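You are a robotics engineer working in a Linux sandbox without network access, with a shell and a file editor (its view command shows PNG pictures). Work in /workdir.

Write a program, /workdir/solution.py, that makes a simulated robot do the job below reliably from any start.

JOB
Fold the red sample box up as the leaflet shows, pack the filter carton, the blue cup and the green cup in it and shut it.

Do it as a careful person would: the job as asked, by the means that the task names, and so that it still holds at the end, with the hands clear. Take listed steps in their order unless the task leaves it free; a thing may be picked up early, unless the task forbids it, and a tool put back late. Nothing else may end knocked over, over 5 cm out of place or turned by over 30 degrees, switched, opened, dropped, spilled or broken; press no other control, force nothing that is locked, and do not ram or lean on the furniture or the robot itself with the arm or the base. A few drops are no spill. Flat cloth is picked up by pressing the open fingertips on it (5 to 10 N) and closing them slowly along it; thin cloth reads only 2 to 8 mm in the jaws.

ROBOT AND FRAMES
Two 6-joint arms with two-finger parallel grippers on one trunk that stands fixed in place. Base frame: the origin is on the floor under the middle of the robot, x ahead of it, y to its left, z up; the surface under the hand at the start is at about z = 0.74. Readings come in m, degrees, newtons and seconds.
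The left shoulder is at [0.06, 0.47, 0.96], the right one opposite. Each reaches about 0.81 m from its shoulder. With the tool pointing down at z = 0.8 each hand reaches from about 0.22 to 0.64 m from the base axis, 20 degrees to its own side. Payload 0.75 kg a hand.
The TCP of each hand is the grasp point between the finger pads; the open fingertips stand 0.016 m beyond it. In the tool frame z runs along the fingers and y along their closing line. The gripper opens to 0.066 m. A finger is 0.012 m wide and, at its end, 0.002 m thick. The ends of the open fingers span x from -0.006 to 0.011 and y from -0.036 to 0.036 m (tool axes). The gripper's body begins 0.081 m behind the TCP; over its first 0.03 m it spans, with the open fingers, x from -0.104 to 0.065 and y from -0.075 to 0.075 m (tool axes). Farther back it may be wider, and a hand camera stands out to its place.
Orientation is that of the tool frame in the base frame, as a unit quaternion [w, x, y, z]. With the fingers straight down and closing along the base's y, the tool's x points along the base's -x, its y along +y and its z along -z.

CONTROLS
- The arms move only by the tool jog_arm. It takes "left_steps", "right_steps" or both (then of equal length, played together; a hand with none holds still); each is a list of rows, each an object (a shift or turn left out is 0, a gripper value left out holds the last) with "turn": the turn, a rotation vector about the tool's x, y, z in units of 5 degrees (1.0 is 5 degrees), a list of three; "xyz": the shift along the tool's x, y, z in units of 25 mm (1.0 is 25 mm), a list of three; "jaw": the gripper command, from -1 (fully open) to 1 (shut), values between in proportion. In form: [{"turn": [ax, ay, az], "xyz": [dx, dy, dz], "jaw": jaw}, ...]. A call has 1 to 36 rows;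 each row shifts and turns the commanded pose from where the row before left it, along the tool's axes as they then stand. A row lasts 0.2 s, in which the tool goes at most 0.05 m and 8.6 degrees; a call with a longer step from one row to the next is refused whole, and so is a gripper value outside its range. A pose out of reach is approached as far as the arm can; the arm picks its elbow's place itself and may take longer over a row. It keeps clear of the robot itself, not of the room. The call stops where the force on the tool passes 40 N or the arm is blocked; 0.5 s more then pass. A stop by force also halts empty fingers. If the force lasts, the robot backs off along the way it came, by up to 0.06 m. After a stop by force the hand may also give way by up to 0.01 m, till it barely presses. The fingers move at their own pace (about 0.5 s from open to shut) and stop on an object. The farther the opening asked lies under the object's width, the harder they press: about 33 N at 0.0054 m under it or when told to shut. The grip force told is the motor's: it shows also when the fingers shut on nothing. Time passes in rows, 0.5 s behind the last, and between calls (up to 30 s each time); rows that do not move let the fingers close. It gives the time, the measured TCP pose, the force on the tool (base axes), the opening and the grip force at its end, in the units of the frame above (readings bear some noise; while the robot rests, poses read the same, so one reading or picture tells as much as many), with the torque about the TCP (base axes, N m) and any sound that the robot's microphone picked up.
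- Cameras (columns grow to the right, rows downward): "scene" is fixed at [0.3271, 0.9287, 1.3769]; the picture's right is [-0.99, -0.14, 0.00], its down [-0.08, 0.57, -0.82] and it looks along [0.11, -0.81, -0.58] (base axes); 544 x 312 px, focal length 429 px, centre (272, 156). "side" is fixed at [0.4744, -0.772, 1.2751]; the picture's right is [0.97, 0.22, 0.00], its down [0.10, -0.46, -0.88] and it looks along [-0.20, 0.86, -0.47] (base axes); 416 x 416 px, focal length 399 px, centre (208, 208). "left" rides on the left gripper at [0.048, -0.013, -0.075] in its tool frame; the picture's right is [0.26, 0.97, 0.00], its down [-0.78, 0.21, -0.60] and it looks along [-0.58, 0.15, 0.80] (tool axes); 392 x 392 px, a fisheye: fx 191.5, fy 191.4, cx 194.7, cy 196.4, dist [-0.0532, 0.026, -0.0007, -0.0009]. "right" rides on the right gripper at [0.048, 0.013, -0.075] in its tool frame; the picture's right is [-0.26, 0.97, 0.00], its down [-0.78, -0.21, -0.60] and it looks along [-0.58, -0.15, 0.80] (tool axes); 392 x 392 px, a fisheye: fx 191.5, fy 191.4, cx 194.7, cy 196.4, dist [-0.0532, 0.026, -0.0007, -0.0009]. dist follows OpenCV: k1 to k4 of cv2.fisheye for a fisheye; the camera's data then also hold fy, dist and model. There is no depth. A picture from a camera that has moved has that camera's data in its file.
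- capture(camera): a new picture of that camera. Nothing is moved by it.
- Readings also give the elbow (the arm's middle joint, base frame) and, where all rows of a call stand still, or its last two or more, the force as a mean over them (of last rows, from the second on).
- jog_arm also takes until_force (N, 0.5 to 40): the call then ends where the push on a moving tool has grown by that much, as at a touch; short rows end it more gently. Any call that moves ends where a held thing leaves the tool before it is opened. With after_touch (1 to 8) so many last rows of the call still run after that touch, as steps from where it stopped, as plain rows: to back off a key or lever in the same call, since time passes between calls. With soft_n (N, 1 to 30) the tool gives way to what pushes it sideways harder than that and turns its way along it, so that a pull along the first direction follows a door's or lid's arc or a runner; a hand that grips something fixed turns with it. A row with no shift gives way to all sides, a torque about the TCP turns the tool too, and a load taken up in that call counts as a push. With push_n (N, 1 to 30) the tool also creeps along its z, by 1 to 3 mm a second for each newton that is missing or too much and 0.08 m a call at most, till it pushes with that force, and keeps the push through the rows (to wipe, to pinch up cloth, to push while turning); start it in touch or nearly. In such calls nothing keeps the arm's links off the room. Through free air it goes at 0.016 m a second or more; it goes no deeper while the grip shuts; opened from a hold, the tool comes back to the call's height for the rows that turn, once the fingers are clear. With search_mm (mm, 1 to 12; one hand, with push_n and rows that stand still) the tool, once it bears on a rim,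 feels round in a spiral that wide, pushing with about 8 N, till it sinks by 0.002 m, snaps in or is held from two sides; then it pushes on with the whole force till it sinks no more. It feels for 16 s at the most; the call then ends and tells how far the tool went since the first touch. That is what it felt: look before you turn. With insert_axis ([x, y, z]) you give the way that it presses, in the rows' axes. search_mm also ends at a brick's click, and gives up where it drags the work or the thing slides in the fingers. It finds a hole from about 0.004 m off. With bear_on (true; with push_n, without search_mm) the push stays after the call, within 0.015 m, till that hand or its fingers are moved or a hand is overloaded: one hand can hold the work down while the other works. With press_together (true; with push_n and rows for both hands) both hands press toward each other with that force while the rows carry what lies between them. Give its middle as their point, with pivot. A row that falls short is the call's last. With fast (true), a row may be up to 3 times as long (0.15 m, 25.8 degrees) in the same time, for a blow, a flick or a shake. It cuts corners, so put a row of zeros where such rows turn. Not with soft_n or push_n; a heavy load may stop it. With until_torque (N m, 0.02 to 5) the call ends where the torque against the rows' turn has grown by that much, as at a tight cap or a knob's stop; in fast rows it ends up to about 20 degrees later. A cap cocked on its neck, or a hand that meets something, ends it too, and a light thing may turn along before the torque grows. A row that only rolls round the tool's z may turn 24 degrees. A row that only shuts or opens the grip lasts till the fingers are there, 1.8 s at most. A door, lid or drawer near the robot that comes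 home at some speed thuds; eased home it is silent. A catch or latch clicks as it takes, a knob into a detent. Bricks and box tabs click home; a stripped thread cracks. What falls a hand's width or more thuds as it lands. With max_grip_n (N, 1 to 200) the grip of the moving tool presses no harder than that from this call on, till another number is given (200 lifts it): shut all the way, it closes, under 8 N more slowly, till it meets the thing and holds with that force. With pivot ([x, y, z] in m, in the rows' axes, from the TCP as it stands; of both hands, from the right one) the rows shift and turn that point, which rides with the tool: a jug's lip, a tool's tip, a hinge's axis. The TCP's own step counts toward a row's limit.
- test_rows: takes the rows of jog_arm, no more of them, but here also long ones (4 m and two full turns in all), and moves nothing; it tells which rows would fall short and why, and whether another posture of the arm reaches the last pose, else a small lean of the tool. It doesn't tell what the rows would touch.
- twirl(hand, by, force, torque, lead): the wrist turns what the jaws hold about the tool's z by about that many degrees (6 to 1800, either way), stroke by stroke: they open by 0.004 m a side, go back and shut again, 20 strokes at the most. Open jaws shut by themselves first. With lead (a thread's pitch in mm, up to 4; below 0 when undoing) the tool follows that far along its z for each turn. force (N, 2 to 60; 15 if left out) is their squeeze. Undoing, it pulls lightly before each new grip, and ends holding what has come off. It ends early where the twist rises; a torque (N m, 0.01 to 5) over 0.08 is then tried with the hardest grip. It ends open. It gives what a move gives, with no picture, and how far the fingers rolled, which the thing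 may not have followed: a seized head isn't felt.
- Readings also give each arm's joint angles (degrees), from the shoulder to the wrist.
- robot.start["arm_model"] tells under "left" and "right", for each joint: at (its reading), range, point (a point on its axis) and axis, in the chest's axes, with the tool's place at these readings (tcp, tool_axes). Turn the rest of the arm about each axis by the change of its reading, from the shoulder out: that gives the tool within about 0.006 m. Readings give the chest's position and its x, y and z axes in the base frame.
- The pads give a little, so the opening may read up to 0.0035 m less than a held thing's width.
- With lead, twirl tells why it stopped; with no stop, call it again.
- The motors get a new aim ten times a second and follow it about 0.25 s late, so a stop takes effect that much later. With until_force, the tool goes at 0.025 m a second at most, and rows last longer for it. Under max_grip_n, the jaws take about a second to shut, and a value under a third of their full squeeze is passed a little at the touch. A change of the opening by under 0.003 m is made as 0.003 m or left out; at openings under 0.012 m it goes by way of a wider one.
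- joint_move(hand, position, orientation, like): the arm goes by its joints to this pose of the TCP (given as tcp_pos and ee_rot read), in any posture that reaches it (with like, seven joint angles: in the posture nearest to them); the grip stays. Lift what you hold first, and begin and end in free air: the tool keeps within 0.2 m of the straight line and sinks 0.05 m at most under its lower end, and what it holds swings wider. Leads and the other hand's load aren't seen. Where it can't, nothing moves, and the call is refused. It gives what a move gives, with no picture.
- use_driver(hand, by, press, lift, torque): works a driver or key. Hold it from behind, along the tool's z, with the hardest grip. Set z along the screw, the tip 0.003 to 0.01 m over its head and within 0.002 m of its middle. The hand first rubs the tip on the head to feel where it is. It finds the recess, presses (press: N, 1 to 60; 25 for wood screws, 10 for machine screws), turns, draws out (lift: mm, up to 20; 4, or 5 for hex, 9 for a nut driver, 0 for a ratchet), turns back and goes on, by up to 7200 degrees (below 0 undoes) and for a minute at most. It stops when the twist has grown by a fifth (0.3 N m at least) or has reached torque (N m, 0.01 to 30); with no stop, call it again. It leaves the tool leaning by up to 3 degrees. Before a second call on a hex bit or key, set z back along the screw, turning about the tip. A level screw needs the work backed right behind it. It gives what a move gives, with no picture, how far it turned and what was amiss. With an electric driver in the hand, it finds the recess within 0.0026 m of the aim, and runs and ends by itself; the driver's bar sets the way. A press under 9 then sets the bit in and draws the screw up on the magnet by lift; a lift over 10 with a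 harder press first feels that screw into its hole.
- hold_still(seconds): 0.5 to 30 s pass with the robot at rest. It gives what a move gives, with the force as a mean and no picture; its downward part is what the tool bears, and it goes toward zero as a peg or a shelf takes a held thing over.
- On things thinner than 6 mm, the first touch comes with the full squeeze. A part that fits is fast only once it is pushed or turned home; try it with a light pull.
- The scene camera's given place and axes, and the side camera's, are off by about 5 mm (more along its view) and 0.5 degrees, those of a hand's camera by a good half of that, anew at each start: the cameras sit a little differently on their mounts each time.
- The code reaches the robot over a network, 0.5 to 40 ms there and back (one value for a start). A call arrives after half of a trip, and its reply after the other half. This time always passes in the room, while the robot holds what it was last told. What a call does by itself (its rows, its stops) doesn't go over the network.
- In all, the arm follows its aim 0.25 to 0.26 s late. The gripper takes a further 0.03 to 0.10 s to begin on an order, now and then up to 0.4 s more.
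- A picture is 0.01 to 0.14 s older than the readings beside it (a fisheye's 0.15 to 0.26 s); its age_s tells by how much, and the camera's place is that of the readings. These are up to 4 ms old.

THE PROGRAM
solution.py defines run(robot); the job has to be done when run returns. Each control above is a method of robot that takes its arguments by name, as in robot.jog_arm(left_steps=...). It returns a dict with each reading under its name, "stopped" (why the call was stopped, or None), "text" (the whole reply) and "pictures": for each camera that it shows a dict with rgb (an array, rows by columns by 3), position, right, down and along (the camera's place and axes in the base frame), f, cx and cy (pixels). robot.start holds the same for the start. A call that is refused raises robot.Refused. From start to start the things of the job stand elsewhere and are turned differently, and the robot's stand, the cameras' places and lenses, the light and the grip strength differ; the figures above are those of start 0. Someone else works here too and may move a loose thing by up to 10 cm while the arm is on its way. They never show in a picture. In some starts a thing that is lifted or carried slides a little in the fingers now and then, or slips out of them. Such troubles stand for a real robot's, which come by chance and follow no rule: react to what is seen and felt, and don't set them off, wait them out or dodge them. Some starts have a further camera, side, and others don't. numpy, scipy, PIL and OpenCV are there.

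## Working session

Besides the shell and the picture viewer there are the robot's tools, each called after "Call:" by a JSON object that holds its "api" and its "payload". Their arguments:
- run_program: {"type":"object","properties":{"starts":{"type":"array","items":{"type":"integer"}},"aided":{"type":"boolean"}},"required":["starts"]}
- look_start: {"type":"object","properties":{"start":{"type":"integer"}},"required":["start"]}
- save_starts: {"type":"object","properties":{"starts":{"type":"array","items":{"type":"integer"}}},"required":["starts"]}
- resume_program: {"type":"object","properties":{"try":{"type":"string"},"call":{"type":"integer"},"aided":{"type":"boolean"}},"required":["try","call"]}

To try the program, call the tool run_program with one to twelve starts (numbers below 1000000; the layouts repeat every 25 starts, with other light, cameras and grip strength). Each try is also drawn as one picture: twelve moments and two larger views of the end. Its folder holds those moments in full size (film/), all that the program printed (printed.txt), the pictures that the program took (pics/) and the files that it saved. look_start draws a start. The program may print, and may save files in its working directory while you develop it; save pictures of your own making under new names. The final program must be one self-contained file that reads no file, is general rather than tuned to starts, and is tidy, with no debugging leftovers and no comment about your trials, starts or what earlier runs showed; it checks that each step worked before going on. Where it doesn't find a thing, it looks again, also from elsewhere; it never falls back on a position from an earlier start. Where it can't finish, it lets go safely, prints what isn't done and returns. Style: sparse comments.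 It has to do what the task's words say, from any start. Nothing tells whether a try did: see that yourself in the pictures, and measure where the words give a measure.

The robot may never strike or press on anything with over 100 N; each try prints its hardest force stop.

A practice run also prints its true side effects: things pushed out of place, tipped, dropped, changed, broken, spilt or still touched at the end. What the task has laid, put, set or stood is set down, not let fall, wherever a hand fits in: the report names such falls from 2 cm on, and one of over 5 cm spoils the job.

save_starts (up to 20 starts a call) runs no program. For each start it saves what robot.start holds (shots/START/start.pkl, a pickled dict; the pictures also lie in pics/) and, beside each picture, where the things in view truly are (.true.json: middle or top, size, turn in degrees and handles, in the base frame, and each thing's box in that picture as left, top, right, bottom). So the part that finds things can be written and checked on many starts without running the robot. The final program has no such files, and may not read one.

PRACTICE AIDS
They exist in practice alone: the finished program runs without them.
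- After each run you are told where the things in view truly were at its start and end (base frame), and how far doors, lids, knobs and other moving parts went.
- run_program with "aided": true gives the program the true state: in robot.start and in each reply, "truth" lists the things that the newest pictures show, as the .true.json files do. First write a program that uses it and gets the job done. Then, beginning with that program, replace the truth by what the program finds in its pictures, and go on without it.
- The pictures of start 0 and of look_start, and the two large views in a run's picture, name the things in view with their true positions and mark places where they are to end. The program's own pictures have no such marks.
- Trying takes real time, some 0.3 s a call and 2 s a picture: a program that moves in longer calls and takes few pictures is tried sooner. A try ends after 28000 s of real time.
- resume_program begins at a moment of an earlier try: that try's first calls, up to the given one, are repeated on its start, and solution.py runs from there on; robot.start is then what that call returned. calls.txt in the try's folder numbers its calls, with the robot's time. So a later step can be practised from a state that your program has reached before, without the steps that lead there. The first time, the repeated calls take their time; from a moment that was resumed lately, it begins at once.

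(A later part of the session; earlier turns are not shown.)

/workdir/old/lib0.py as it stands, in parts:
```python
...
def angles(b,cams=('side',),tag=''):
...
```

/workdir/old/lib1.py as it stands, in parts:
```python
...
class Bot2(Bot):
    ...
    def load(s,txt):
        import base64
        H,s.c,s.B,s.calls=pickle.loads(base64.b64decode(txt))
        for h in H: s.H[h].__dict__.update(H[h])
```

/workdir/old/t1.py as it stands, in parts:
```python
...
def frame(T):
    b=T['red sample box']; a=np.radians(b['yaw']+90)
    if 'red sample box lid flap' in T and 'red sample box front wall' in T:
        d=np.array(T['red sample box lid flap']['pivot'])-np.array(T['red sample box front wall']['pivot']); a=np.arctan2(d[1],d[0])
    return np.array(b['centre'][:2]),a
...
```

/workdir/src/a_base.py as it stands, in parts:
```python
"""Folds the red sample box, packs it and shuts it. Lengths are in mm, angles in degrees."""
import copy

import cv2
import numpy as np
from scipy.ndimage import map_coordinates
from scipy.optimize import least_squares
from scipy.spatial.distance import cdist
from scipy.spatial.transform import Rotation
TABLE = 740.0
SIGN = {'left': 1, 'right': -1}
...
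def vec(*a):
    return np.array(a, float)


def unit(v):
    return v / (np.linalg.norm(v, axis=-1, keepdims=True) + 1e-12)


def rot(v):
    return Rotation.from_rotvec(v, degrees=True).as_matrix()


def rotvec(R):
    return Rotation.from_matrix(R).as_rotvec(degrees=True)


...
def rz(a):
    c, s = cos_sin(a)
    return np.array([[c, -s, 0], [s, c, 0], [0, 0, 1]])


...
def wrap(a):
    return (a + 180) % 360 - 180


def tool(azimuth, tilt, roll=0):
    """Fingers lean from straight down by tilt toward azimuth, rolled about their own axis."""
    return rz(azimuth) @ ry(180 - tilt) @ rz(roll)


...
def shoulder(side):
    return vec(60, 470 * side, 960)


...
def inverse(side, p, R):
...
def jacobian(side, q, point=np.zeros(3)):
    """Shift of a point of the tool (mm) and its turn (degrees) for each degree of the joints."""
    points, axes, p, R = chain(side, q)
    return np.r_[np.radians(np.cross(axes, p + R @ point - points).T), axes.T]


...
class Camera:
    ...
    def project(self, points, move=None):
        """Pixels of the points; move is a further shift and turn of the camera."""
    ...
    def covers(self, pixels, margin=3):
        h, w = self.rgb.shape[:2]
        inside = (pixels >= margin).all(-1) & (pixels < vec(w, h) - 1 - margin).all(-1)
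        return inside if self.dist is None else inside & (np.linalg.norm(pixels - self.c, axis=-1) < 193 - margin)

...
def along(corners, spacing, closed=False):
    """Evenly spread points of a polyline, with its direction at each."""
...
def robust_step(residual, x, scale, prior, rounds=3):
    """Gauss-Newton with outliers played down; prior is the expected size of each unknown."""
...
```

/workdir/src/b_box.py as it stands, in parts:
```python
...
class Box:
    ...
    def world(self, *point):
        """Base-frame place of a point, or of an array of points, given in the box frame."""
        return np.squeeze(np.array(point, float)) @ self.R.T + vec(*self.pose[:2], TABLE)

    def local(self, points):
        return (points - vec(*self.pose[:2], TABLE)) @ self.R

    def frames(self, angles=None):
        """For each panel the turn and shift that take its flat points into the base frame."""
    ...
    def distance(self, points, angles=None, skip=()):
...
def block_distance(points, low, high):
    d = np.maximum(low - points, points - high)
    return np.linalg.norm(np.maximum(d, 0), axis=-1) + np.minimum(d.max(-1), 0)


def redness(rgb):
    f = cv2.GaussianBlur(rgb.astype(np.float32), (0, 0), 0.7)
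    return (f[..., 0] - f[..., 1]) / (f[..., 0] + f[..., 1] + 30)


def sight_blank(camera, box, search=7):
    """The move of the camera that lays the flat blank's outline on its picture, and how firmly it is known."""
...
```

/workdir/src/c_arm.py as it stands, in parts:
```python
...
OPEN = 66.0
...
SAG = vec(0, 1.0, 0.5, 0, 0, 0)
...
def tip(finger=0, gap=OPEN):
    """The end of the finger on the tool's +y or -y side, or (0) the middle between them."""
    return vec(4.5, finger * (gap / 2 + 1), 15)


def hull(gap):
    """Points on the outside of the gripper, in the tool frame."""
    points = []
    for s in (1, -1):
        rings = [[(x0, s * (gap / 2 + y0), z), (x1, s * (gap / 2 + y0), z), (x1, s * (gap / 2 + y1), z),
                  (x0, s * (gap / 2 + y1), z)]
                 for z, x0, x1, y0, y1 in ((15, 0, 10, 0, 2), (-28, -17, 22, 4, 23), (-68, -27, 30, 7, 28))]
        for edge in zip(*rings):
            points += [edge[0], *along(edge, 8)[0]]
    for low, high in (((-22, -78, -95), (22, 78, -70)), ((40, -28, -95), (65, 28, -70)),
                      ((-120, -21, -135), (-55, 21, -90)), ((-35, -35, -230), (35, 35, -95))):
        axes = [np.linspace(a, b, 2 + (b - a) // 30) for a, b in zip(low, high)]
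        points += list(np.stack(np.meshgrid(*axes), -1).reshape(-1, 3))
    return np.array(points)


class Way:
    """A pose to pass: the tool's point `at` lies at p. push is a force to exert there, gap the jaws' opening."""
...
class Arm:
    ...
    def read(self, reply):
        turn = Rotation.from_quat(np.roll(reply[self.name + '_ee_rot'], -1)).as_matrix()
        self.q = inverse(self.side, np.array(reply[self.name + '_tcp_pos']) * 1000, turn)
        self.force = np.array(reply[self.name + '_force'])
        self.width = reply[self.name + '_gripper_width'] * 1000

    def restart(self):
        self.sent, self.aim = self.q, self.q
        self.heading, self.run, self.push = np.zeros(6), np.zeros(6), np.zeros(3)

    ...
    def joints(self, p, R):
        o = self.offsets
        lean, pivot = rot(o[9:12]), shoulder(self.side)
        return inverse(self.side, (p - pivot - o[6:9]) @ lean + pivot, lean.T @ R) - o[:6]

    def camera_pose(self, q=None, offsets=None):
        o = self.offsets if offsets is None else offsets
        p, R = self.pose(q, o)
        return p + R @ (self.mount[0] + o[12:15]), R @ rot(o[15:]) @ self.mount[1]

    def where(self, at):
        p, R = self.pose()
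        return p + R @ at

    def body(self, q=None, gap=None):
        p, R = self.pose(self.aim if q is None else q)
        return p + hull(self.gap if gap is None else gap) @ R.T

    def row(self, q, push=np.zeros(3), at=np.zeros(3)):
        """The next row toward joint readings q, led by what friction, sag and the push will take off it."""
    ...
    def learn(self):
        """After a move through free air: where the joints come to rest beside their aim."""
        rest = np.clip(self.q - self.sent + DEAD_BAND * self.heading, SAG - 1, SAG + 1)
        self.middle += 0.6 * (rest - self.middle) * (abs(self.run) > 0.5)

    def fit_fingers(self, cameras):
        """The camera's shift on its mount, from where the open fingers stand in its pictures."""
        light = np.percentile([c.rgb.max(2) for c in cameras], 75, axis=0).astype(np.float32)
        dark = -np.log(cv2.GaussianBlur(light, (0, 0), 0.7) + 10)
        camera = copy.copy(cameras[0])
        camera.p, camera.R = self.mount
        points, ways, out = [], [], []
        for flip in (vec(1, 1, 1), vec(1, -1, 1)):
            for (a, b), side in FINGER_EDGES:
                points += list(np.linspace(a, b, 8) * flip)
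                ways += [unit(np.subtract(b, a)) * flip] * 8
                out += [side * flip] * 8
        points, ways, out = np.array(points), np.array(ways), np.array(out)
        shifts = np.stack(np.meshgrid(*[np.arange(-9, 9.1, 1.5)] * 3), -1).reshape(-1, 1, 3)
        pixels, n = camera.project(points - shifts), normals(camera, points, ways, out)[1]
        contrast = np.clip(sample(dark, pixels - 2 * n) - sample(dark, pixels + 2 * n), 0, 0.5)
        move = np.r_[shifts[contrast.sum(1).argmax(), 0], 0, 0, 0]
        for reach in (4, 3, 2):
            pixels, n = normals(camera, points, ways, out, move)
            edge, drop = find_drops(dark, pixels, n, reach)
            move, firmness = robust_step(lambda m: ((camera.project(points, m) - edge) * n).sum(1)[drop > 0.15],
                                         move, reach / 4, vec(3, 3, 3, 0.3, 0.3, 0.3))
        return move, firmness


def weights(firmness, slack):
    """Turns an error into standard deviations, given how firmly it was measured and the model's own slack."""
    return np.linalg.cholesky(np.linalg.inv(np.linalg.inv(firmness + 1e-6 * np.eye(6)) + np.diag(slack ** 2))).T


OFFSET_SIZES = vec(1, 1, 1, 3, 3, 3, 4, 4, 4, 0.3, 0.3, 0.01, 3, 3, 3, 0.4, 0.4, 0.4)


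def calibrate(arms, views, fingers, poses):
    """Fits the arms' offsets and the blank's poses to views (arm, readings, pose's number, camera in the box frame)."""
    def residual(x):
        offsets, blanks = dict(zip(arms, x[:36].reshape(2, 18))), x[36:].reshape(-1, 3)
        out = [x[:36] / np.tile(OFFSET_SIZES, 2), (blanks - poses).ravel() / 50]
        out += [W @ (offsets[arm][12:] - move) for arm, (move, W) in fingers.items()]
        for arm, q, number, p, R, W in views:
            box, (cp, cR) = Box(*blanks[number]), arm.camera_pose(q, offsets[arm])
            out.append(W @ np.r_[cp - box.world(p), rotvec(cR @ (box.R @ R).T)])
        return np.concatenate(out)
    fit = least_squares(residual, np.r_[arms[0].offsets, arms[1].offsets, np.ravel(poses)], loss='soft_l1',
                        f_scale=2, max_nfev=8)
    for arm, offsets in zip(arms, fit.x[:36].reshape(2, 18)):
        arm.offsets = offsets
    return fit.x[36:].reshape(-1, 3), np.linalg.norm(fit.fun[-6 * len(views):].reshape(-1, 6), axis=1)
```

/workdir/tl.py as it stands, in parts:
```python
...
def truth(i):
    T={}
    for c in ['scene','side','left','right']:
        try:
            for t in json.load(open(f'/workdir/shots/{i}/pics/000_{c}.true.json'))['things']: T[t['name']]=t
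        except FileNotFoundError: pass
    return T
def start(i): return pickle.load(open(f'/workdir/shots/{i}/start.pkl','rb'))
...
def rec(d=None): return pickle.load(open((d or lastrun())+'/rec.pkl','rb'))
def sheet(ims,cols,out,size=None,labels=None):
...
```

```bash
cd /workdir; python3 - <<'E'
s=open('src/c_arm.py').read()
a=s.index("    def residual(x):\n        offsets, blanks")
s=s[:a]+'''    def residual(x):
        offsets, blanks = dict(zip(arms, x[:36].reshape(2, 18))), poses + x[36:].reshape(-1, 3)
        out = [W @ (offsets[arm][12:] - move) for arm, (move, W) in fingers.items()]
        for arm, q, number, p, R, W in views:
            box, (cp, cR) = Box(*blanks[number]), arm.camera_pose(q, offsets[arm])
            out.append(W @ np.r_[cp - box.world(p), rotvec(cR @ (box.R @ R).T)])
        return np.concatenate(out)
    x = np.r_[arms[0].offsets, arms[1].offsets, np.zeros(3 * len(poses))]
    for scale in (20, 6, 2):
        x, _ = robust_step(residual, x, scale, np.r_[OFFSET_SIZES, OFFSET_SIZES, np.full(3 * len(poses), 50)], 2)
    arms[0].offsets, arms[1].offsets = x[:36].reshape(2, 18)
    return poses + x[36:].reshape(-1, 3), np.linalg.norm(residual(x)[-6 * len(views):].reshape(-1, 6), axis=1)
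'''
s=s.replace("OFFSET_SIZES = vec(1, 1, 1, 3, 3, 3, 4, 4, 4, 0.3, 0.3, 0.01, 3, 3, 3, 0.4, 0.4, 0.4)","OFFSET_SIZES = 2 * vec(0.7, 0.5, 0.5, 3, 3, 3, 3, 3, 2, 0.25, 0.25, 0.01, 3, 3, 3, 0.3, 0.3, 0.3)")
open('src/c_arm.py','w').write(s)
E
sed -i '/least_squares/d' src/a_base.py; python3 t11.py
```

```text
[ 1.2 -0.1  0.4  0.2  0.2 -0.1]
[ 1.2  0.4 -0.8 -0.1  0.   0.2]
[array([ 0.3,  0.1, -0.6, -0.8, -0.1,  2.9, -1.1,  2. , -0.3, -0.3,  0.3,  0. ,  0.6, -0.2,  0.6,  0.2,  0.1, -0. ]), array([-1.3,  0.2,  0.1,  3.8, -0.1, -3.9,  1. , -2. ,  0.8,  0.3, -0.2, -0. ,  1. ,  0.9, -0.3,  0.1, -0.4,  0.2])]
2 slice(None, None, None) [389.8 -22.2   4.9] chi 1.7 4.2 err [0. 0. 0. 0. 0. 0.] 2.1
2 slice(0, 4, None) [389.4 -21.2   5.1] chi 1.2 1.9 err [0.4 1.  0.5 0.5 0.6 0.2] 0.2
2 slice(0, 6, None) [389.4 -21.7   5. ] chi 1.4 2.6 err [0.5 0.6 0.2 0.4 0.3 0.1] 0.3
2 slice(0, 10, None) [389.4 -22.    5. ] chi 1.4 2.6 err [0.2 0.6 0.1 0.3 0.3 0.1] 0.6
2 slice(10, 16, None) [389.3 -21.4   4.9] chi 1.4 3.4 err [0.4 0.4 0.2 0.3 0.2 0.2] 0.3
2 slice(20, 26, None) [388.4 -22.3   4.9] chi 2.0 3.3 err [0.3 0.4 0.4 0.6 0.2 0.2] 0.4
2 slice(30, 36, None) [388.7 -21.1   5.1] chi 1.3 2.5 err [0.5 0.6 0.3 0.2 0.3 0.1] 0.3
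[ 0.3  4.2 -2.8 -0.1  0.2  0.1]
[-2.3  0.5 -1.  -0.3 -0.1  0.1]
[array([ 0.1,  0.3, -0.1, -2. ,  0. ,  0.4,  0.3,  0.5,  1.3, -0.3, -0.1,  0. ,  0.1,  4.2, -3.2, -0.1, -0.1,  0.1]), array([ 0.2, -0.2, -0. , -2.5,  2.8,  5.1, -0.2, -0.4,  0.2, -0.1,  0.2,  0. , -2.4,  0.6, -0.7, -0.4, -0.5,  0. ])]
11 slice(None, None, None) [344.3 -22.9  -4.2] chi 1.7 4.6 err [0. 0. 0. 0. 0. 0.] 2.1
11 slice(0, 4, None) [343.8 -22.7  -4.4] chi 1.2 2.2 err [0.5 0.3 0.4 0.8 0.6 0.2] 0.2
11 slice(0, 6, None) [344.7 -22.7  -4.3] chi 1.5 2.9 err [0.1 0.1 0.4 0.5 0.5 0.3] 0.3
11 slice(0, 10, None) [344.6 -22.7  -4.3] chi 1.5 2.8 err [0.2 0.2 0.4 0.3 0.3 0.1] 0.5
11 slice(10, 16, None) [344.2 -22.5  -4.2] chi 1.2 2.2 err [0.2 0.1 0.2 0.1 0.1 0.2] 0.3
11 slice(20, 26, None) [343.3 -23.   -4.1] chi 1.5 2.8 err [0.2 0.3 0.3 0.1 0.3 0.3] 0.3
11 slice(30, 36, None) [345.2 -22.5  -4.2] chi 1.7 3.2 err [0.2 0.1 0.3 0.2 0.4 0.1] 0.3
```

```bash
cd /workdir; python3 - <<'E'
s=open('src/c_arm.py').read()
s=s.replace('''def hull(gap):
    """Points on the outside of the gripper, in the tool frame."""
    points = []
    for s in (1, -1):
        rings = [[(x0, s * (gap / 2 + y0), z), (x1, s * (gap / 2 + y0), z), (x1, s * (gap / 2 + y1), z),
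                  (x0, s * (gap / 2 + y1), z)]
                 for z, x0, x1, y0, y1 in ((15, 0, 10, 0, 2), (-28, -17, 22, 4, 23), (-68, -27, 30, 7, 28))]
        for edge in zip(*rings):
            points += [edge[0], *along(edge, 8)[0]]
''','''@functools.lru_cache(None)
def finger_points(finger, gap, spacing):
    """Points on the four edges of a finger, in the tool frame."""
    rings = [[(x, finger * (gap / 2 + y), z) for x in xs for y in ys]
             for z, xs, ys in ((15, (0, 10), (0, 2)), (-28, (-16, 20), (4, 22)), (-68, (-27, 30), (7, 28)))]
    return np.vstack([rings[0]] + [along(edge, spacing)[0] for edge in zip(*rings)])


@functools.lru_cache(None)
def hull(gap):
    """Points on the outside of the gripper, in the tool frame."""
    points = [*finger_points(1, gap, 10), *finger_points(-1, gap, 10)]
''')
s=s.replace('''    def fit_fingers(''','''    def correct(self):
        """Leads the joints on that rest beside their aim."""
        miss = self.q - self.aim
        off = abs(miss) > 0.07
        self.middle = np.clip(self.middle + miss * off * 0.8, SAG - 1, SAG + 1)
        self.heading = np.where(off, -np.sign(miss), self.heading)

    def fit_fingers(''')
s=s.replace('''def weights(''','''def strain(q):
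    """How many degrees the joints are beyond their comfortable range."""
    return max(0, 32 - q[2], q[2] - 150, abs(q[3]) - 130, 14 - q[4], q[4] - 118, abs(q[5]) - 168, q[1] - 64)


def weights(''')
a=s.index("def calibrate(")
s=s[:a]+'''def calibrate(arms, views, fingers, pose):
    """Fits the arms' offsets and the blank's pose to views: (arm, readings, camera in the box frame, weights)."""
    def residual(x):
        offsets, box = dict(zip(arms, x[:36].reshape(2, 18))), Box(*pose + x[36:])
        out = [W @ (offsets[arm][12:] - move) for arm, (move, W) in fingers.items()]
        for arm, q, (p, R), W in views:
            cp, cR = arm.camera_pose(q, offsets[arm])
            out.append(W @ np.r_[cp - box.world(p), rotvec(cR @ (box.R @ R).T)])
        return np.concatenate(out)
    x = np.r_[arms[0].offsets, arms[1].offsets, 0, 0, 0]
    for scale in (20, 6, 2):
        x, _ = robust_step(residual, x, scale, np.r_[OFFSET_SIZES, OFFSET_SIZES, 50, 50, 50], 2)
    arms[0].offsets, arms[1].offsets = x[:36].reshape(2, 18)
    return pose + x[36:], np.linalg.norm(residual(x)[12:].reshape(-1, 6), axis=1)
'''
open('src/c_arm.py','w').write(s)
s=open('src/a_base.py').read()
s=s.replace("import copy\n","import copy\nimport functools\nimport itertools\n").replace("from scipy.spatial.distance import cdist","from scipy.spatial import cKDTree")
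open('src/a_base.py','w').write(s)
E
cat > src/d_map.py <<'E'


# ---------------------------------------------------------------- the table from above

CELL = 5.0
GROUND = np.stack([*np.mgrid[0:900:CELL, -650:650:CELL], np.full((180, 260), TABLE)], -1)


def ground_view(camera, height=0.0):
    """The picture laid on the table's plane, and where it shows that plane rather than the dark robot."""
    pixels = camera.project(GROUND + Z * height).astype(np.float32)
    rgb = cv2.remap(cv2.GaussianBlur(camera.rgb, (0, 0), 0.8), pixels[..., 0], pixels[..., 1], cv2.INTER_LINEAR)
    shown = camera.covers(pixels)
    middle = shown & (abs(GROUND[..., 0] - 450) < 200) & (abs(GROUND[..., 1] + 50) < 350)
    if middle.sum() < 100:
        return rgb, shown & False, middle
    shown &= rgb.max(2) > 0.5 * np.percentile(rgb.max(2)[middle], 70)
    return rgb, shown, shown & middle


def find_blank(cameras):
    """Rough pose of the flat blank, or None."""
    votes, count = 0, 1e-3
    for camera in cameras:
        rgb, shown, middle = ground_view(camera)
        if middle.any():
            red = redness(rgb)
            table = min(np.percentile(red[middle], 25), 0.15)
            votes, count = votes + np.clip((red - table - 0.14) / 0.08, -1, 1) * shown, count + shown
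    votes = np.pad((votes / np.maximum(count, 1) + 0 * GROUND[..., 0]).astype(np.float32), 60)
    best, pose = 0.35, None
    for yaw in range(-180, 180, 3):
        inside = np.zeros((121, 121), np.uint8)
        cv2.fillPoly(inside, [np.int32((OUTLINE @ rz(yaw)[:2, :2].T / CELL + 60)[:, ::-1] * 8)], 1, shift=3)
        ring = cv2.dilate(inside, np.ones((15, 15))) - inside
        score = cv2.matchTemplate(votes, np.float32(inside / inside.sum() - ring / ring.sum()) / 2, cv2.TM_CCORR)
        if score.max() > best:
            best, pose = score.max(), np.r_[GROUND[np.unravel_index(score.argmax(), score.shape)][:2], yaw]
    return pose
E
cat > src/e_robot.py <<'E'


# ---------------------------------------------------------------- moving

PLATE = vec(-300, -700, 780), vec(200, 700, 830)
VIEWS = ((0, 0, 0), (-25, 15, 70), (0, 30, 110), (20, 10, -40), (-35, 35, -90), (-35, 15, -130))


class Stopped(Failed):
    pass


class Hands:
    """Both arms, what stands round them, and moves that keep clear of it."""

    def __init__(self, robot):
        self.robot, self.sounds = robot, ''
        self.left, self.right = self.arms = [Arm(name, robot.start) for name in SIGN]
        self.box, self.stand, self.items = None, None, {}

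    def other(self, arm):
        return self.left if arm is self.right else self.right

    def take(self, reply):
        for arm in self.arms:
            arm.read(reply)
        self.sounds += str(reply.get('sound') or '')
        return reply

    def wait(self, seconds):
        self.take(self.robot.hold_still(seconds=seconds))

    def picture(self, arm):
        camera = Camera(self.robot.capture(camera=arm.name)['pictures'][arm.name])
        camera.p, camera.R = arm.camera_pose()
        return camera

    def send(self, rows, rest=0):
        rows = {arm: r + [{}] * rest for arm, r in rows.items()}
        for i in range(0, len(next(iter(rows.values()))), 36):
            reply = self.take(self.robot.jog_arm(**{arm.name + '_steps': r[i:i + 36] for arm, r in rows.items()}))
            if reply['stopped']:
                for arm in rows:
                    arm.restart()
                raise Stopped(reply['stopped'])

    def move(self, paths, pace=12, rest=0):
        """Takes each arm straight through its list of ways, pace mm a row."""
        rows = {arm: [] for arm in paths}
        for ways in zip(*paths.values()):
            starts = [(*arm.pose(arm.aim), arm.push) for arm in paths]
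            n = 1
            for arm, way, (p, R, push) in zip(paths, ways, starts):
                n = max(n, np.linalg.norm(way.tcp - p) / pace, np.linalg.norm(rotvec(R.T @ way.R)) / 5,
                        np.linalg.norm(way.push - push) / 4)
                arm.gap = arm.gap if way.gap is None else way.gap
            for t in np.linspace(0, 1, int(np.ceil(n)) + 1)[1:]:
                for arm, way, (p, R, push) in zip(paths, ways, starts):
                    turn, point = R @ rot(rotvec(R.T @ way.R) * t), p + R @ way.at
                    q = arm.joints(point + (way.tcp + way.R @ way.at - point) * t - turn @ way.at, turn)
                    rows[arm].append(arm.row(q, push + (way.push - push) * t, way.at))
        self.send(rows, rest)

    def settle(self, arm, within=1.0):
        for _ in range(4):
            if np.linalg.norm(arm.pose()[0] - arm.pose(arm.aim)[0]) < within:
                break
            arm.correct()
            self.send({arm: [arm.row(arm.aim)]}, 1)

    def room_distance(self, points):
        near = block_distance(points, *PLATE)
        if self.stand is None:
            for corner in (vec(440, 10, 0), vec(550, -90, 0)):
                near = np.minimum(near, block_distance(points, corner, vec(1000, 800, TABLE + 270)))
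        else:
            beside = map_coordinates(self.stand, ((points - GROUND[0, 0])[..., :2] / CELL).T, order=1, mode='nearest')
            near = np.minimum(near, np.maximum(beside.T, points[..., 2] - TABLE - 270))
        for item in self.items.values():
            near = np.minimum(near, item.distance(points))
        return near

    def clearance(self, arm, q):
        points = arm.body(q)
        return min(points[:, 2].min() - TABLE, self.room_distance(points).min(), self.box.distance(points).min(),
                   cKDTree(self.other(arm).body()).query(points)[0].min() - 15)

    def travel(self, arm, way, rest=0):
        """Through free air to a way, by the joints and over whatever lies between."""
        if way.gap is not None and way.gap < arm.gap:
            arm.gap = way.gap
        ends = [arm.pose(arm.aim), (way.tcp, way.R)]
        home = unit((shoulder(arm.side) - way.tcp) * [1, 1, 0])
        best, route = -np.inf, None
        for shift in (0 * Z, 40 * Z, 80 * Z, 140 * Z, 80 * Z + 80 * home, 200 * Z + 60 * home):
            stops = [arm.aim, *(arm.joints(p + shift, R) for p, R in ends), arm.joints(*ends[1])]
            path = np.vstack([np.linspace(a, b, 2 + int(self.rows_between(arm, a, b)))[1:]
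                              for a, b in zip(stops, stops[1:]) if abs(b - a).max() > 1e-3] or [stops[-1]])
            room = [self.clearance(arm, q) for q in [arm.aim, *path]]
            score = min(room) - min(room[0], room[-1], 20) - 5 * max(0, 15 - path[:, 2].min())
            if score > best:
                best, route = score, path
            if score > -1:
                break
        rows = [arm.row(q) for q in route]
        if way.gap is not None and way.gap != arm.gap:
            arm.gap = way.gap
            rows += [arm.row(route[-1]) for _ in range(3)]
        self.send({arm: rows}, rest)
        arm.learn()

    @staticmethod
    def rows_between(arm, a, b):
        v = np.array([jacobian(arm.side, q) @ (b - a) for q in (a, (a + b) / 2, b)])
        return max(np.linalg.norm(v[:, :3], axis=1).max() / 30, np.linalg.norm(v[:, 3:], axis=1).max() / 6.5,
                   abs(b - a).max() / 7)

    def park(self, arm):
        self.travel(arm, Way(vec(290, 310 * arm.side, 950), tool(-40 * arm.side, 0), gap=OPEN))

    def reachable(self, arm, ways):
        return all(strain(arm.joints(way.tcp, way.R)) == 0 for way in ways)

    def view_of(self, arm, R, points, heights=(110, 150)):
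        """A clear pose, turned as R, from which the hand's camera sees most of the points."""
        camera = copy.copy(self.lens[arm.name])
        centre, best, choice = points.mean(0), -np.inf, None
        for dx, dy, z in itertools.product(range(-200, 121, 40), range(-80, 241, 40), heights):
            way = Way(vec(centre[0] + dx, centre[1] + dy * arm.side, TABLE + z), R, gap=OPEN)
            camera.p, camera.R = way.tcp + R @ arm.mount[0], R @ arm.mount[1]
            pixels = camera.project(points)
            seen = camera.covers(pixels, 15) & ((pixels[:, 1] < 140) | (abs(pixels[:, 0] - 195) < 60))
            score = (seen * np.minimum(1, 230 / np.linalg.norm(points - camera.p, axis=1)) ** 2).mean()
            if score > best and self.reachable(arm, [way]) and self.clearance(arm, arm.joints(way.tcp, R)) > 35:
                best, choice = score, way
        return choice

    def survey(self):
        """Finds the flat blank and measures the arms' errors against its outline."""
        cameras = [Camera(p) for p in self.robot.start['pictures'].values()]
        self.lens = {name: Camera(self.robot.start['pictures'][name]) for name in SIGN}
        pose = find_blank(cameras)
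        self.box = Box(*pose)
        for arm in self.arms:
            way = Way(vec(290, 310 * arm.side, 1000), tool(-40 * arm.side, 0))
            self.take(self.robot.joint_move(hand=arm.name, position=(way.tcp / 1000).tolist(),
                                            orientation=np.roll(Rotation.from_matrix(way.R).as_quat(), 1).tolist()))
            arm.restart()
            arm.sent = inverse(arm.side, way.tcp, way.R)
        shots = []
        for arm in self.arms:
            for turn, tilt, roll in VIEWS:
                way = self.view_of(arm, tool((turn - 50) * arm.side, tilt, roll * arm.side), self.box.world(RIM))
                if way:
                    self.travel(arm, way, rest=3)
                    shots.append((arm, arm.q, self.picture(arm)))
            self.park(arm)
        fingers = {}
        for arm in self.arms:
            move, firmness = arm.fit_fingers([camera for a, _, camera in shots if a is arm])
            fingers[arm] = move, weights(firmness, vec(0.4, 0.4, 0.4, 0.1, 0.1, 0.1))
        for search in (10, 3):
            views = []
            for arm, q, camera in shots:
                camera.p, camera.R = arm.camera_pose(q)
                found = sight_blank(camera, self.box, search)
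                if found:
                    camera.move(found[0])
                    views.append((arm, q, (self.box.local(camera.p), self.box.R.T @ camera.R),
                                  weights(found[1], vec(0.4, 0.4, 0.4, 0.08, 0.08, 0.08))))
            self.box.pose, misfit = calibrate(self.arms, views, fingers, self.box.pose)
            log('cal', pose, self.box.pose, misfit)
E
cat > src/z_dev.py <<'E'


# ================================================================ development harness
import pickle, base64, zlib, time, io, traceback
LOG = open('log.txt', 'w'); REC = []; TRUTH = {}
def log(*a):
    f = lambda x: np.round(x, 1).tolist() if isinstance(x, (np.ndarray, float, np.floating)) else x
    print(*[f(x) for x in a], file=LOG, flush=True)
SHORT = {'front wall': 'front', 'wall top': 'top', 'inner wall': 'inner', 'back wall': 'back', 'lid': 'lid', 'lid flap': 'flap'}
for _n, _s in SIGN.items():
    SHORT.update({_n + ' side': ('side', _s), _n + ' front ear': ('front ear', _s), _n + ' back ear': ('back ear', _s), _n + ' lid wing': ('wing', _s)})
def abbr(k): return k if isinstance(k, str) else ''.join(w[0] for w in k[0].split()) + 'LR'[k[1] < 0]
class Proxy:
    def __init__(s, r, n=0): s.r, s.n, s.start, s.Refused = r, n, r.start, r.Refused; s.note(r.start)
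    def note(s, rep):
        s.t = rep.get('time_s', getattr(s, 't', 0))
        for t in rep.get('truth') or []: TRUTH[t['name']] = dict(t, n=s.n)
    def __getattr__(s, k):
        def f(**a):
            s.n += 1; rep = getattr(s.r, k)(**a); s.note(rep); s.last = rep
            if rep.get('stopped'): log('STOP', rep['stopped'][:150])
            if 'short' in rep.get('text', '') or 'sound' in rep.get('text', '').lower(): log('TEXT', [l[:200] for l in rep['text'].split('\n') if 'short' in l or 'sound' in l.lower()])
            return rep
        return f
def true_angles(): return {SHORT[n[15:]]: t['now'] for n, t in TRUTH.items() if n[15:] in SHORT and 'now' in t}
def true_pose():
    b = TRUTH['red sample box']; return vec(b['centre'][0] * 1000, b['centre'][1] * 1000, wrap(b['yaw'] + 90))
def freeze(o):
    class P(pickle.Pickler):
        def persistent_id(s, x):
            if isinstance(x, Proxy): return 'robot'
            if isinstance(x, type) and globals().get(x.__name__) is x and x.__module__ == Proxy.__module__: return 'class ' + x.__name__
    f = io.BytesIO(); P(f).dump(o); return base64.b64encode(zlib.compress(f.getvalue())).decode()
def thaw(txt, robot):
    class U(pickle.Unpickler):
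        def persistent_load(s, k): return robot if k == 'robot' else globals()[k[6:]]
    return U(io.BytesIO(zlib.decompress(base64.b64decode(txt)))).load()
class Dev(Job):
    gauge = np.zeros(3); tag = ''
    def say(s, tag, *arms):
        a = true_angles(); o = []
        for arm in arms:
            at = getattr(arm, 'at', tip()); p, R = arm.pose(arm.aim); o += [arm.name[0], 'aim', s.box.local(p + R @ at), 'err', (arm.where(at) - p - R @ at) @ s.box.R, 'F', (arm.force @ s.box.R).round(), 'w', round(arm.width, 1)]
        d = true_pose() + s.gauge - s.box.pose if TRUTH else np.zeros(3); b = TRUTH.get('red sample box', {})
        ch = {k: v for k, v in a.items() if abs(v - s.__dict__.setdefault('said', {}).get(k, 0)) > 0.6}; s.said.update(ch)
        log(f'[{s.robot.t:.0f}]', tag, *o, ' '.join(f'{abbr(k)}={v:.0f}' for k, v in ch.items()), *(['box', d.round()] if abs(d).max() > 1.5 else []), *(['tilt', b.get('tilt'), b['centre'][2]] if b.get('tilt') else []))
    def move(s, paths, *a, **k):
        for arm, w in paths.items(): arm.at = w[-1].at
        super().move(paths, *a, **k)
    def truly(s):
        s.box.pose = true_pose() + s.gauge; s.box.angles.update(true_angles())
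    def keep(s, name, camera, tag):
        REC.append(dict(cam=name, tag=tag, camera=dict(camera.__dict__), truth=dict(TRUTH), angles=true_angles(), pose=true_pose() + s.gauge if TRUTH else None, belief=(s.box.pose.copy(), dict(s.box.angles)), bodies=[a.body(a.q) for a in s.arms], gaps=[a.width for a in s.arms]))
    def picture(s, arm):
        c = super().picture(arm); s.keep(arm.name, c, s.tag); return c
    def snap(s, tag, *names):
        s.tag = tag
        for n in names or ('side', 'scene'):
            if n in SIGN: s.picture(getattr(s, n))
            else: s.keep(n, Camera(s.robot.capture(camera=n)['pictures'][n]), tag)
    def survey(s):
        super().survey()
        if TRUTH: s.gauge = s.box.pose - true_pose(); log('gauge', s.gauge, [a.offsets.round(1).tolist() for a in s.arms])
    def mark(s, name):
        log('MARK', name, s.robot.n)
        for c in s.lens.values(): c.rgb = np.zeros_like(c.rgb)
        open(f'state_{name}.txt', 'w').write(repr((s.robot.n, freeze((s.__dict__, TRUTH)))))
def run(robot):
    t0 = time.time(); job = None
    if STATE:
        robot = Proxy(robot, STATE[0]); job = Test.__new__(Test); d, T = thaw(STATE[1], robot); job.__dict__.update(d); T.update(TRUTH); TRUTH.update(T)
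    else: job = Test(Proxy(robot))
    try: job.test(STAGE)
    except Exception: log(traceback.format_exc()[-900:]); job.snap('error')
    finally:
        pickle.dump(REC, open('rec.pkl', 'wb')); log('END', job.robot.n, job.robot.t, 'real', round(time.time() - t0))
E
cat > mk <<'E'
#!/bin/bash
# ./mk test.py [run mark]
cd /workdir; cat src/[a-z]_*.py > solution.py
if [ -n "$2" ]; then d=$(ls -d runs/$2* | tail -1); echo "STATE=$(cat $d/state_$3.txt); STAGE='$3'" >> solution.py; echo $d $(grep "MARK $3 " $d/log.txt); else echo "STATE=None; STAGE=None" >> solution.py; fi
cat $1 >> solution.py; python3 -m py_compile solution.py
E
chmod +x mk
cat > show.py <<'E'
import argparse,glob
from tl import *
for f in sorted(glob.glob('/workdir/src/[abc]_*.py')): exec(open(f).read())
def cam(r): c=Camera.__new__(Camera); c.__dict__.update(r['camera']); return c
if __name__=='__main__':
    ap=argparse.ArgumentParser(); ap.add_argument('cams'); ap.add_argument('-c',type=int,default=4); ap.add_argument('-s',type=int,default=392); ap.add_argument('-p',type=float,nargs=4,default=[0,0,40,170]); ap.add_argument('-r'); ap.add_argument('-k',default=':'); ap.add_argument('-t'); ap.add_argument('-m',action='store_true')
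    a=ap.parse_args(); d=sorted(glob.glob(f'/workdir/runs/{a.r}*'))[-1] if a.r else None
    R=[r for r in rec(d) if r['cam'] in a.cams.split(',') and (not a.t or any(t in str(r['tag']) for t in a.t.split(',')))]
    idx=list(range(len(R))); idx=eval(f'idx[{a.k}]') if ':' in a.k else eval(f'[{a.k}]'); ims=[]
    for i in idx:
        r=R[i]; c=cam(r); box=Box(*(r['belief'][0] if r['pose'] is None else r['pose'])); box.angles.update(r['angles'] or r['belief'][1]); f=a.s/392; o=np.zeros(2); h=a.s
        if c.dist is None:
            P=box.world(*a.p[:3]); w=c.f[0]*a.p[3]/np.linalg.norm(P-c.p); f=a.s/(2*w); h=int(a.s*.8); o=vec(a.s/2,h*.55)-f*c.project(P)
        im=cv2.warpAffine(c.rgb,np.array([[f,0,o[0]],[0,f,o[1]]]),(a.s,h),flags=cv2.INTER_CUBIC); im=(255*(im/255.)**0.7).astype(np.uint8)
        if a.m:
            for k,(Rk,t) in box.frames().items():
                if k: 
                    for u in c.project(along(np.c_[PANELS[k][3],np.full(len(PANELS[k][3]),1.5)],4,True)[0]@Rk.T+t)*f+o: cv2.circle(im,(int(u[0]+.5),int(u[1]+.5)),0,(0,255,255),-1)
        ims.append(im)
    sheet(ims,a.c,'/workdir/v/a.png',size=(a.s,max(i.shape[0] for i in ims)),labels=[f"{i} {R[i]['tag']}" for i in idx])
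E
cat > src/g_job.py <<'E'


class Job(Hands):
    pass
E
cat > x2.py <<'E'
class Test(Dev):
    def test(s,stage):
        s.survey(); s.mark('cal')
E
cat > t12.py <<'E'
import glob,time
for f in sorted(glob.glob('src/[a-d]_*.py')): exec(open(f).read())
from tl import truth,start
for i in range(20):
    t=truth(i)['red sample box']; T=vec(t['centre'][0]*1000,t['centre'][1]*1000,t['yaw']+90); P=start(i)['pictures']; t0=time.time()
    print(i,[None if p is None else (p-T).round().tolist() for p in (find_blank([Camera(P[k]) for k in ks]) for ks in (P,('scene','left','right'),('left','right')))],round(time.time()-t0,1))
E
python3 t12.py; ./mk x2.py
```

```text
0 [[-2.0, -2.0, 1.0], [3.0, -2.0, -2.0], [23.0, 3.0, -2.0]] 0.6
1 [[2.0, 1.0, 1.0], [2.0, 6.0, 1.0], [17.0, 11.0, 4.0]] 0.6
2 [[12.0, 3.0, 1.0], [12.0, 3.0, 1.0], [17.0, 8.0, 4.0]] 0.6
3 [[2.0, 7.0, 1.0], [2.0, 2.0, 1.0], [12.0, 2.0, 1.0]] 0.6
4 [[5.0, -5.0, 2.0], [0.0, -5.0, 2.0], [-20.0, -5.0, 8.0]] 0.6
5 [[-4.0, -13.0, 0.0], [-4.0, -8.0, 0.0], [-9.0, -8.0, 0.0]] 0.6
6 [[2.0, 9.0, 0.0], [2.0, 4.0, 0.0], [102.0, 24.0, -177.0]] 0.6
7 [[-3.0, -9.0, 2.0], [2.0, -14.0, -1.0], [-3.0, -9.0, 2.0]] 0.6
8 [[2.0, -1.0, -1.0], [-3.0, 4.0, 2.0], [-13.0, 9.0, -1.0]] 0.7
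9 [[-1.0, -8.0, 1.0], [4.0, -8.0, 1.0], [9.0, -13.0, 1.0]] 0.7
10 [[-3.0, -11.0, -2.0], [2.0, -6.0, -2.0], [7.0, -16.0, -2.0]] 0.6
11 [[5.0, 3.0, 1.0], [10.0, 8.0, 1.0], [15.0, 3.0, 1.0]] 0.6
12 [[2.0, -8.0, -2.0], [-3.0, -18.0, 1.0], [37.0, 12.0, 13.0]] 0.6
13 [[7.0, -4.0, 0.0], [7.0, -14.0, 0.0], [7.0, 1.0, 6.0]] 0.5
14 [[-2.0, -1.0, 3.0], [-12.0, -11.0, 3.0], [3.0, -6.0, 9.0]] 0.5
15 [[6.0, -15.0, 1.0], [-4.0, -5.0, 1.0], [21.0, -20.0, 7.0]] 0.6
16 [[5.0, 7.0, 0.0], [10.0, 2.0, 0.0], [5.0, -3.0, 0.0]] 0.5
17 [[93.0, -61.0, 169.0], [93.0, -61.0, 169.0], [33.0, 19.0, -8.0]] 0.5
18 [[9.0, -5.0, 0.0], [9.0, 0.0, 0.0], [14.0, -5.0, 0.0]] 0.5
19 [[7.0, 1.0, -2.0], [12.0, -4.0, -2.0], [102.0, 6.0, 166.0]] 0.5
```

Call:
{"api": "run_program", "payload": {"starts": [2], "aided": true}}

```text
start 2: the program ran to its end; ended at 62 s after 29 calls; force stops 0; side effects: none; picture: runs/017_start2/film.png
truly, at the start (base frame, m): red sample box middle [0.388, -0.023, 0.741], turned -85.0 degrees; filter carton middle [0.5, 0.246, 0.755], turned 0.0 degrees; red sample box inside top [0.39, -0.023, 0.743], turned -85.0 degrees; blue cup middle [0.348, -0.228, 0.756], turned -110.0 degrees; green cup middle [0.498, -0.216, 0.754], turned 70.0 degrees; red sample box right side middle [0.399, -0.139, 0.741], turned to 0.0 degrees (shut 90.0, open 0.0); red sample box left side middle [0.378, 0.093, 0.741], turned to 0.0 degrees (shut 90.0, open 0.0); red sample box right back ear middle [0.486, -0.131, 0.741], turned to 0.0 degrees (shut 90.0, open 0.0); red sample box left front ear middle [0.289, 0.085, 0.741], turned to -0.0 degrees (shut 90.0, open 0.0); red sample box right front ear middle [0.309, -0.146, 0.741], turned to -0.0 degrees (shut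 90.0, open 0.0); red sample box front wall middle [0.3, -0.031, 0.741], turned to -0.0 degrees (shut 90.0, open 0.0); red sample box left back ear middle [0.466, 0.1, 0.741], turned to 0.0 degrees (shut 90.0, open 0.0); red sample box wall top middle [0.272, -0.033, 0.741], turned to -0.0 degrees (shut 90.0, open 0.0); red sample box right lid wing middle [0.572, -0.112, 0.741], turned to 0.0 degrees (shut 90.0, open 0.0); red sample box inner wall middle [0.245, -0.035, 0.741], turned to -0.0 degrees (shut 90.0, open 0.0); red sample box back wall middle [0.477, -0.015, 0.741], turned to -0.0 degrees (shut 90.0, open 0.0)
truly, at the end (base frame, m): red sample box middle [0.388, -0.023, 0.741], turned -85.0 degrees; filter carton middle [0.5, 0.246, 0.755], turned 0.0 degrees; red sample box inside top [0.39, -0.023, 0.743], turned -85.0 degrees; blue cup middle [0.348, -0.228, 0.756], turned -110.0 degrees; green cup middle [0.498, -0.216, 0.754], turned 70.0 degrees; red sample box right front ear middle [0.309, -0.146, 0.741], turned to -0.0 degrees (shut 90.0, open 0.0); red sample box right side middle [0.399, -0.139, 0.741], turned to 0.0 degrees (shut 90.0, open 0.0); red sample box left front ear middle [0.289, 0.085, 0.741], turned to -0.0 degrees (shut 90.0, open 0.0); red sample box left side middle [0.378, 0.093, 0.741], turned to 0.0 degrees (shut 90.0, open 0.0); red sample box right back ear middle [0.486, -0.131, 0.741], turned to 0.0 degrees (shut 90.0, open 0.0); red sample box left back ear middle [0.466, 0.1, 0.741], turned to 0.0 degrees (shut 90.0, open 0.0); red sample box wall top middle [0.272, -0.033, 0.741], turned to -0.0 degrees (shut 90.0, open 0.0); red sample box inner wall middle [0.245, -0.035, 0.741], turned to -0.0 degrees (shut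 90.0, open 0.0); red sample box front wall middle [0.3, -0.031, 0.741], turned to -0.0 degrees (shut 90.0, open 0.0); red sample box left lid wing middle [0.554, 0.097, 0.741], turned to 0.0 degrees (shut 90.0, open 0.0); red sample box right lid wing middle [0.572, -0.112, 0.741], turned to 0.0 degrees (shut 90.0, open 0.0)
truly, parts that move: red sample box right side turns from 90 (shut) to 0 (open) degrees: 0 at the start, 0 to 0 on the way, 0 at the end; red sample box left side turns from 90 (shut) to 0 (open) degrees: 0 at the start, 0 to 0 on the way, 0 at the end; red sample box right back ear turns from 90 (shut) to 0 (open) degrees: 0 at the start, 0 to 0 on the way, 0 at the end; red sample box left front ear turns from 90 (shut) to 0 (open) degrees: -0 at the start, -0 to -0 on the way, -0 at the end; red sample box right front ear turns from 90 (shut) to 0 (open) degrees: -0 at the start, -0 to -0 on the way, -0 at the end; red sample box front wall turns from 90 (shut) to 0 (open) degrees: -0 at the start, -0 to -0 on the way, -0 at the end; red sample box left back ear turns from 90 (shut) to 0 (open) degrees: 0 at the start, 0 to 0 on the way, 0 at the end; red sample box wall top turns from 90 (shut) to 0 (open) degrees: -0 at the start, -0 to -0 on the way, -0 at the end
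```

```bash
cd /workdir; W=400 ./L
```

```text
cal [400.0, -20.0, 6.0] [388.8, -22.6, 5.0] [1.1, 1.2, 1.9, 2.0, 0.8, 1.5, 1.3, 0.8, 1.0, 1.0, 1.5, 2.1]
cal [400.0, -20.0, 6.0] [388.7, -22.7, 5.0] [1.1, 1.4, 1.9, 2.0, 0.8, 1.5, 1.4, 0.8, 1.1, 1.0, 1.4, 2.0]
gauge [0.7, 0.3, -0.0] [[0.3, -0.2, -0.4, -0.9, -0.1, 2.8, -1.2, 1.2, -0.4, -0.2, 0.4, 0.0, 0.8, 0.0, 0.5, 0.2, 0.1, -0.0], [-1.3, -0.2, 0.3, 3.8, -0.1, -4.0, 1.2, -1.2, 0.7, 0.1, -0.0, -0.0, 1.1, 0.8, -0.5, 0.1, -0.3, 0.2]]
MARK cal 29
END 29 61.8 real 29
```

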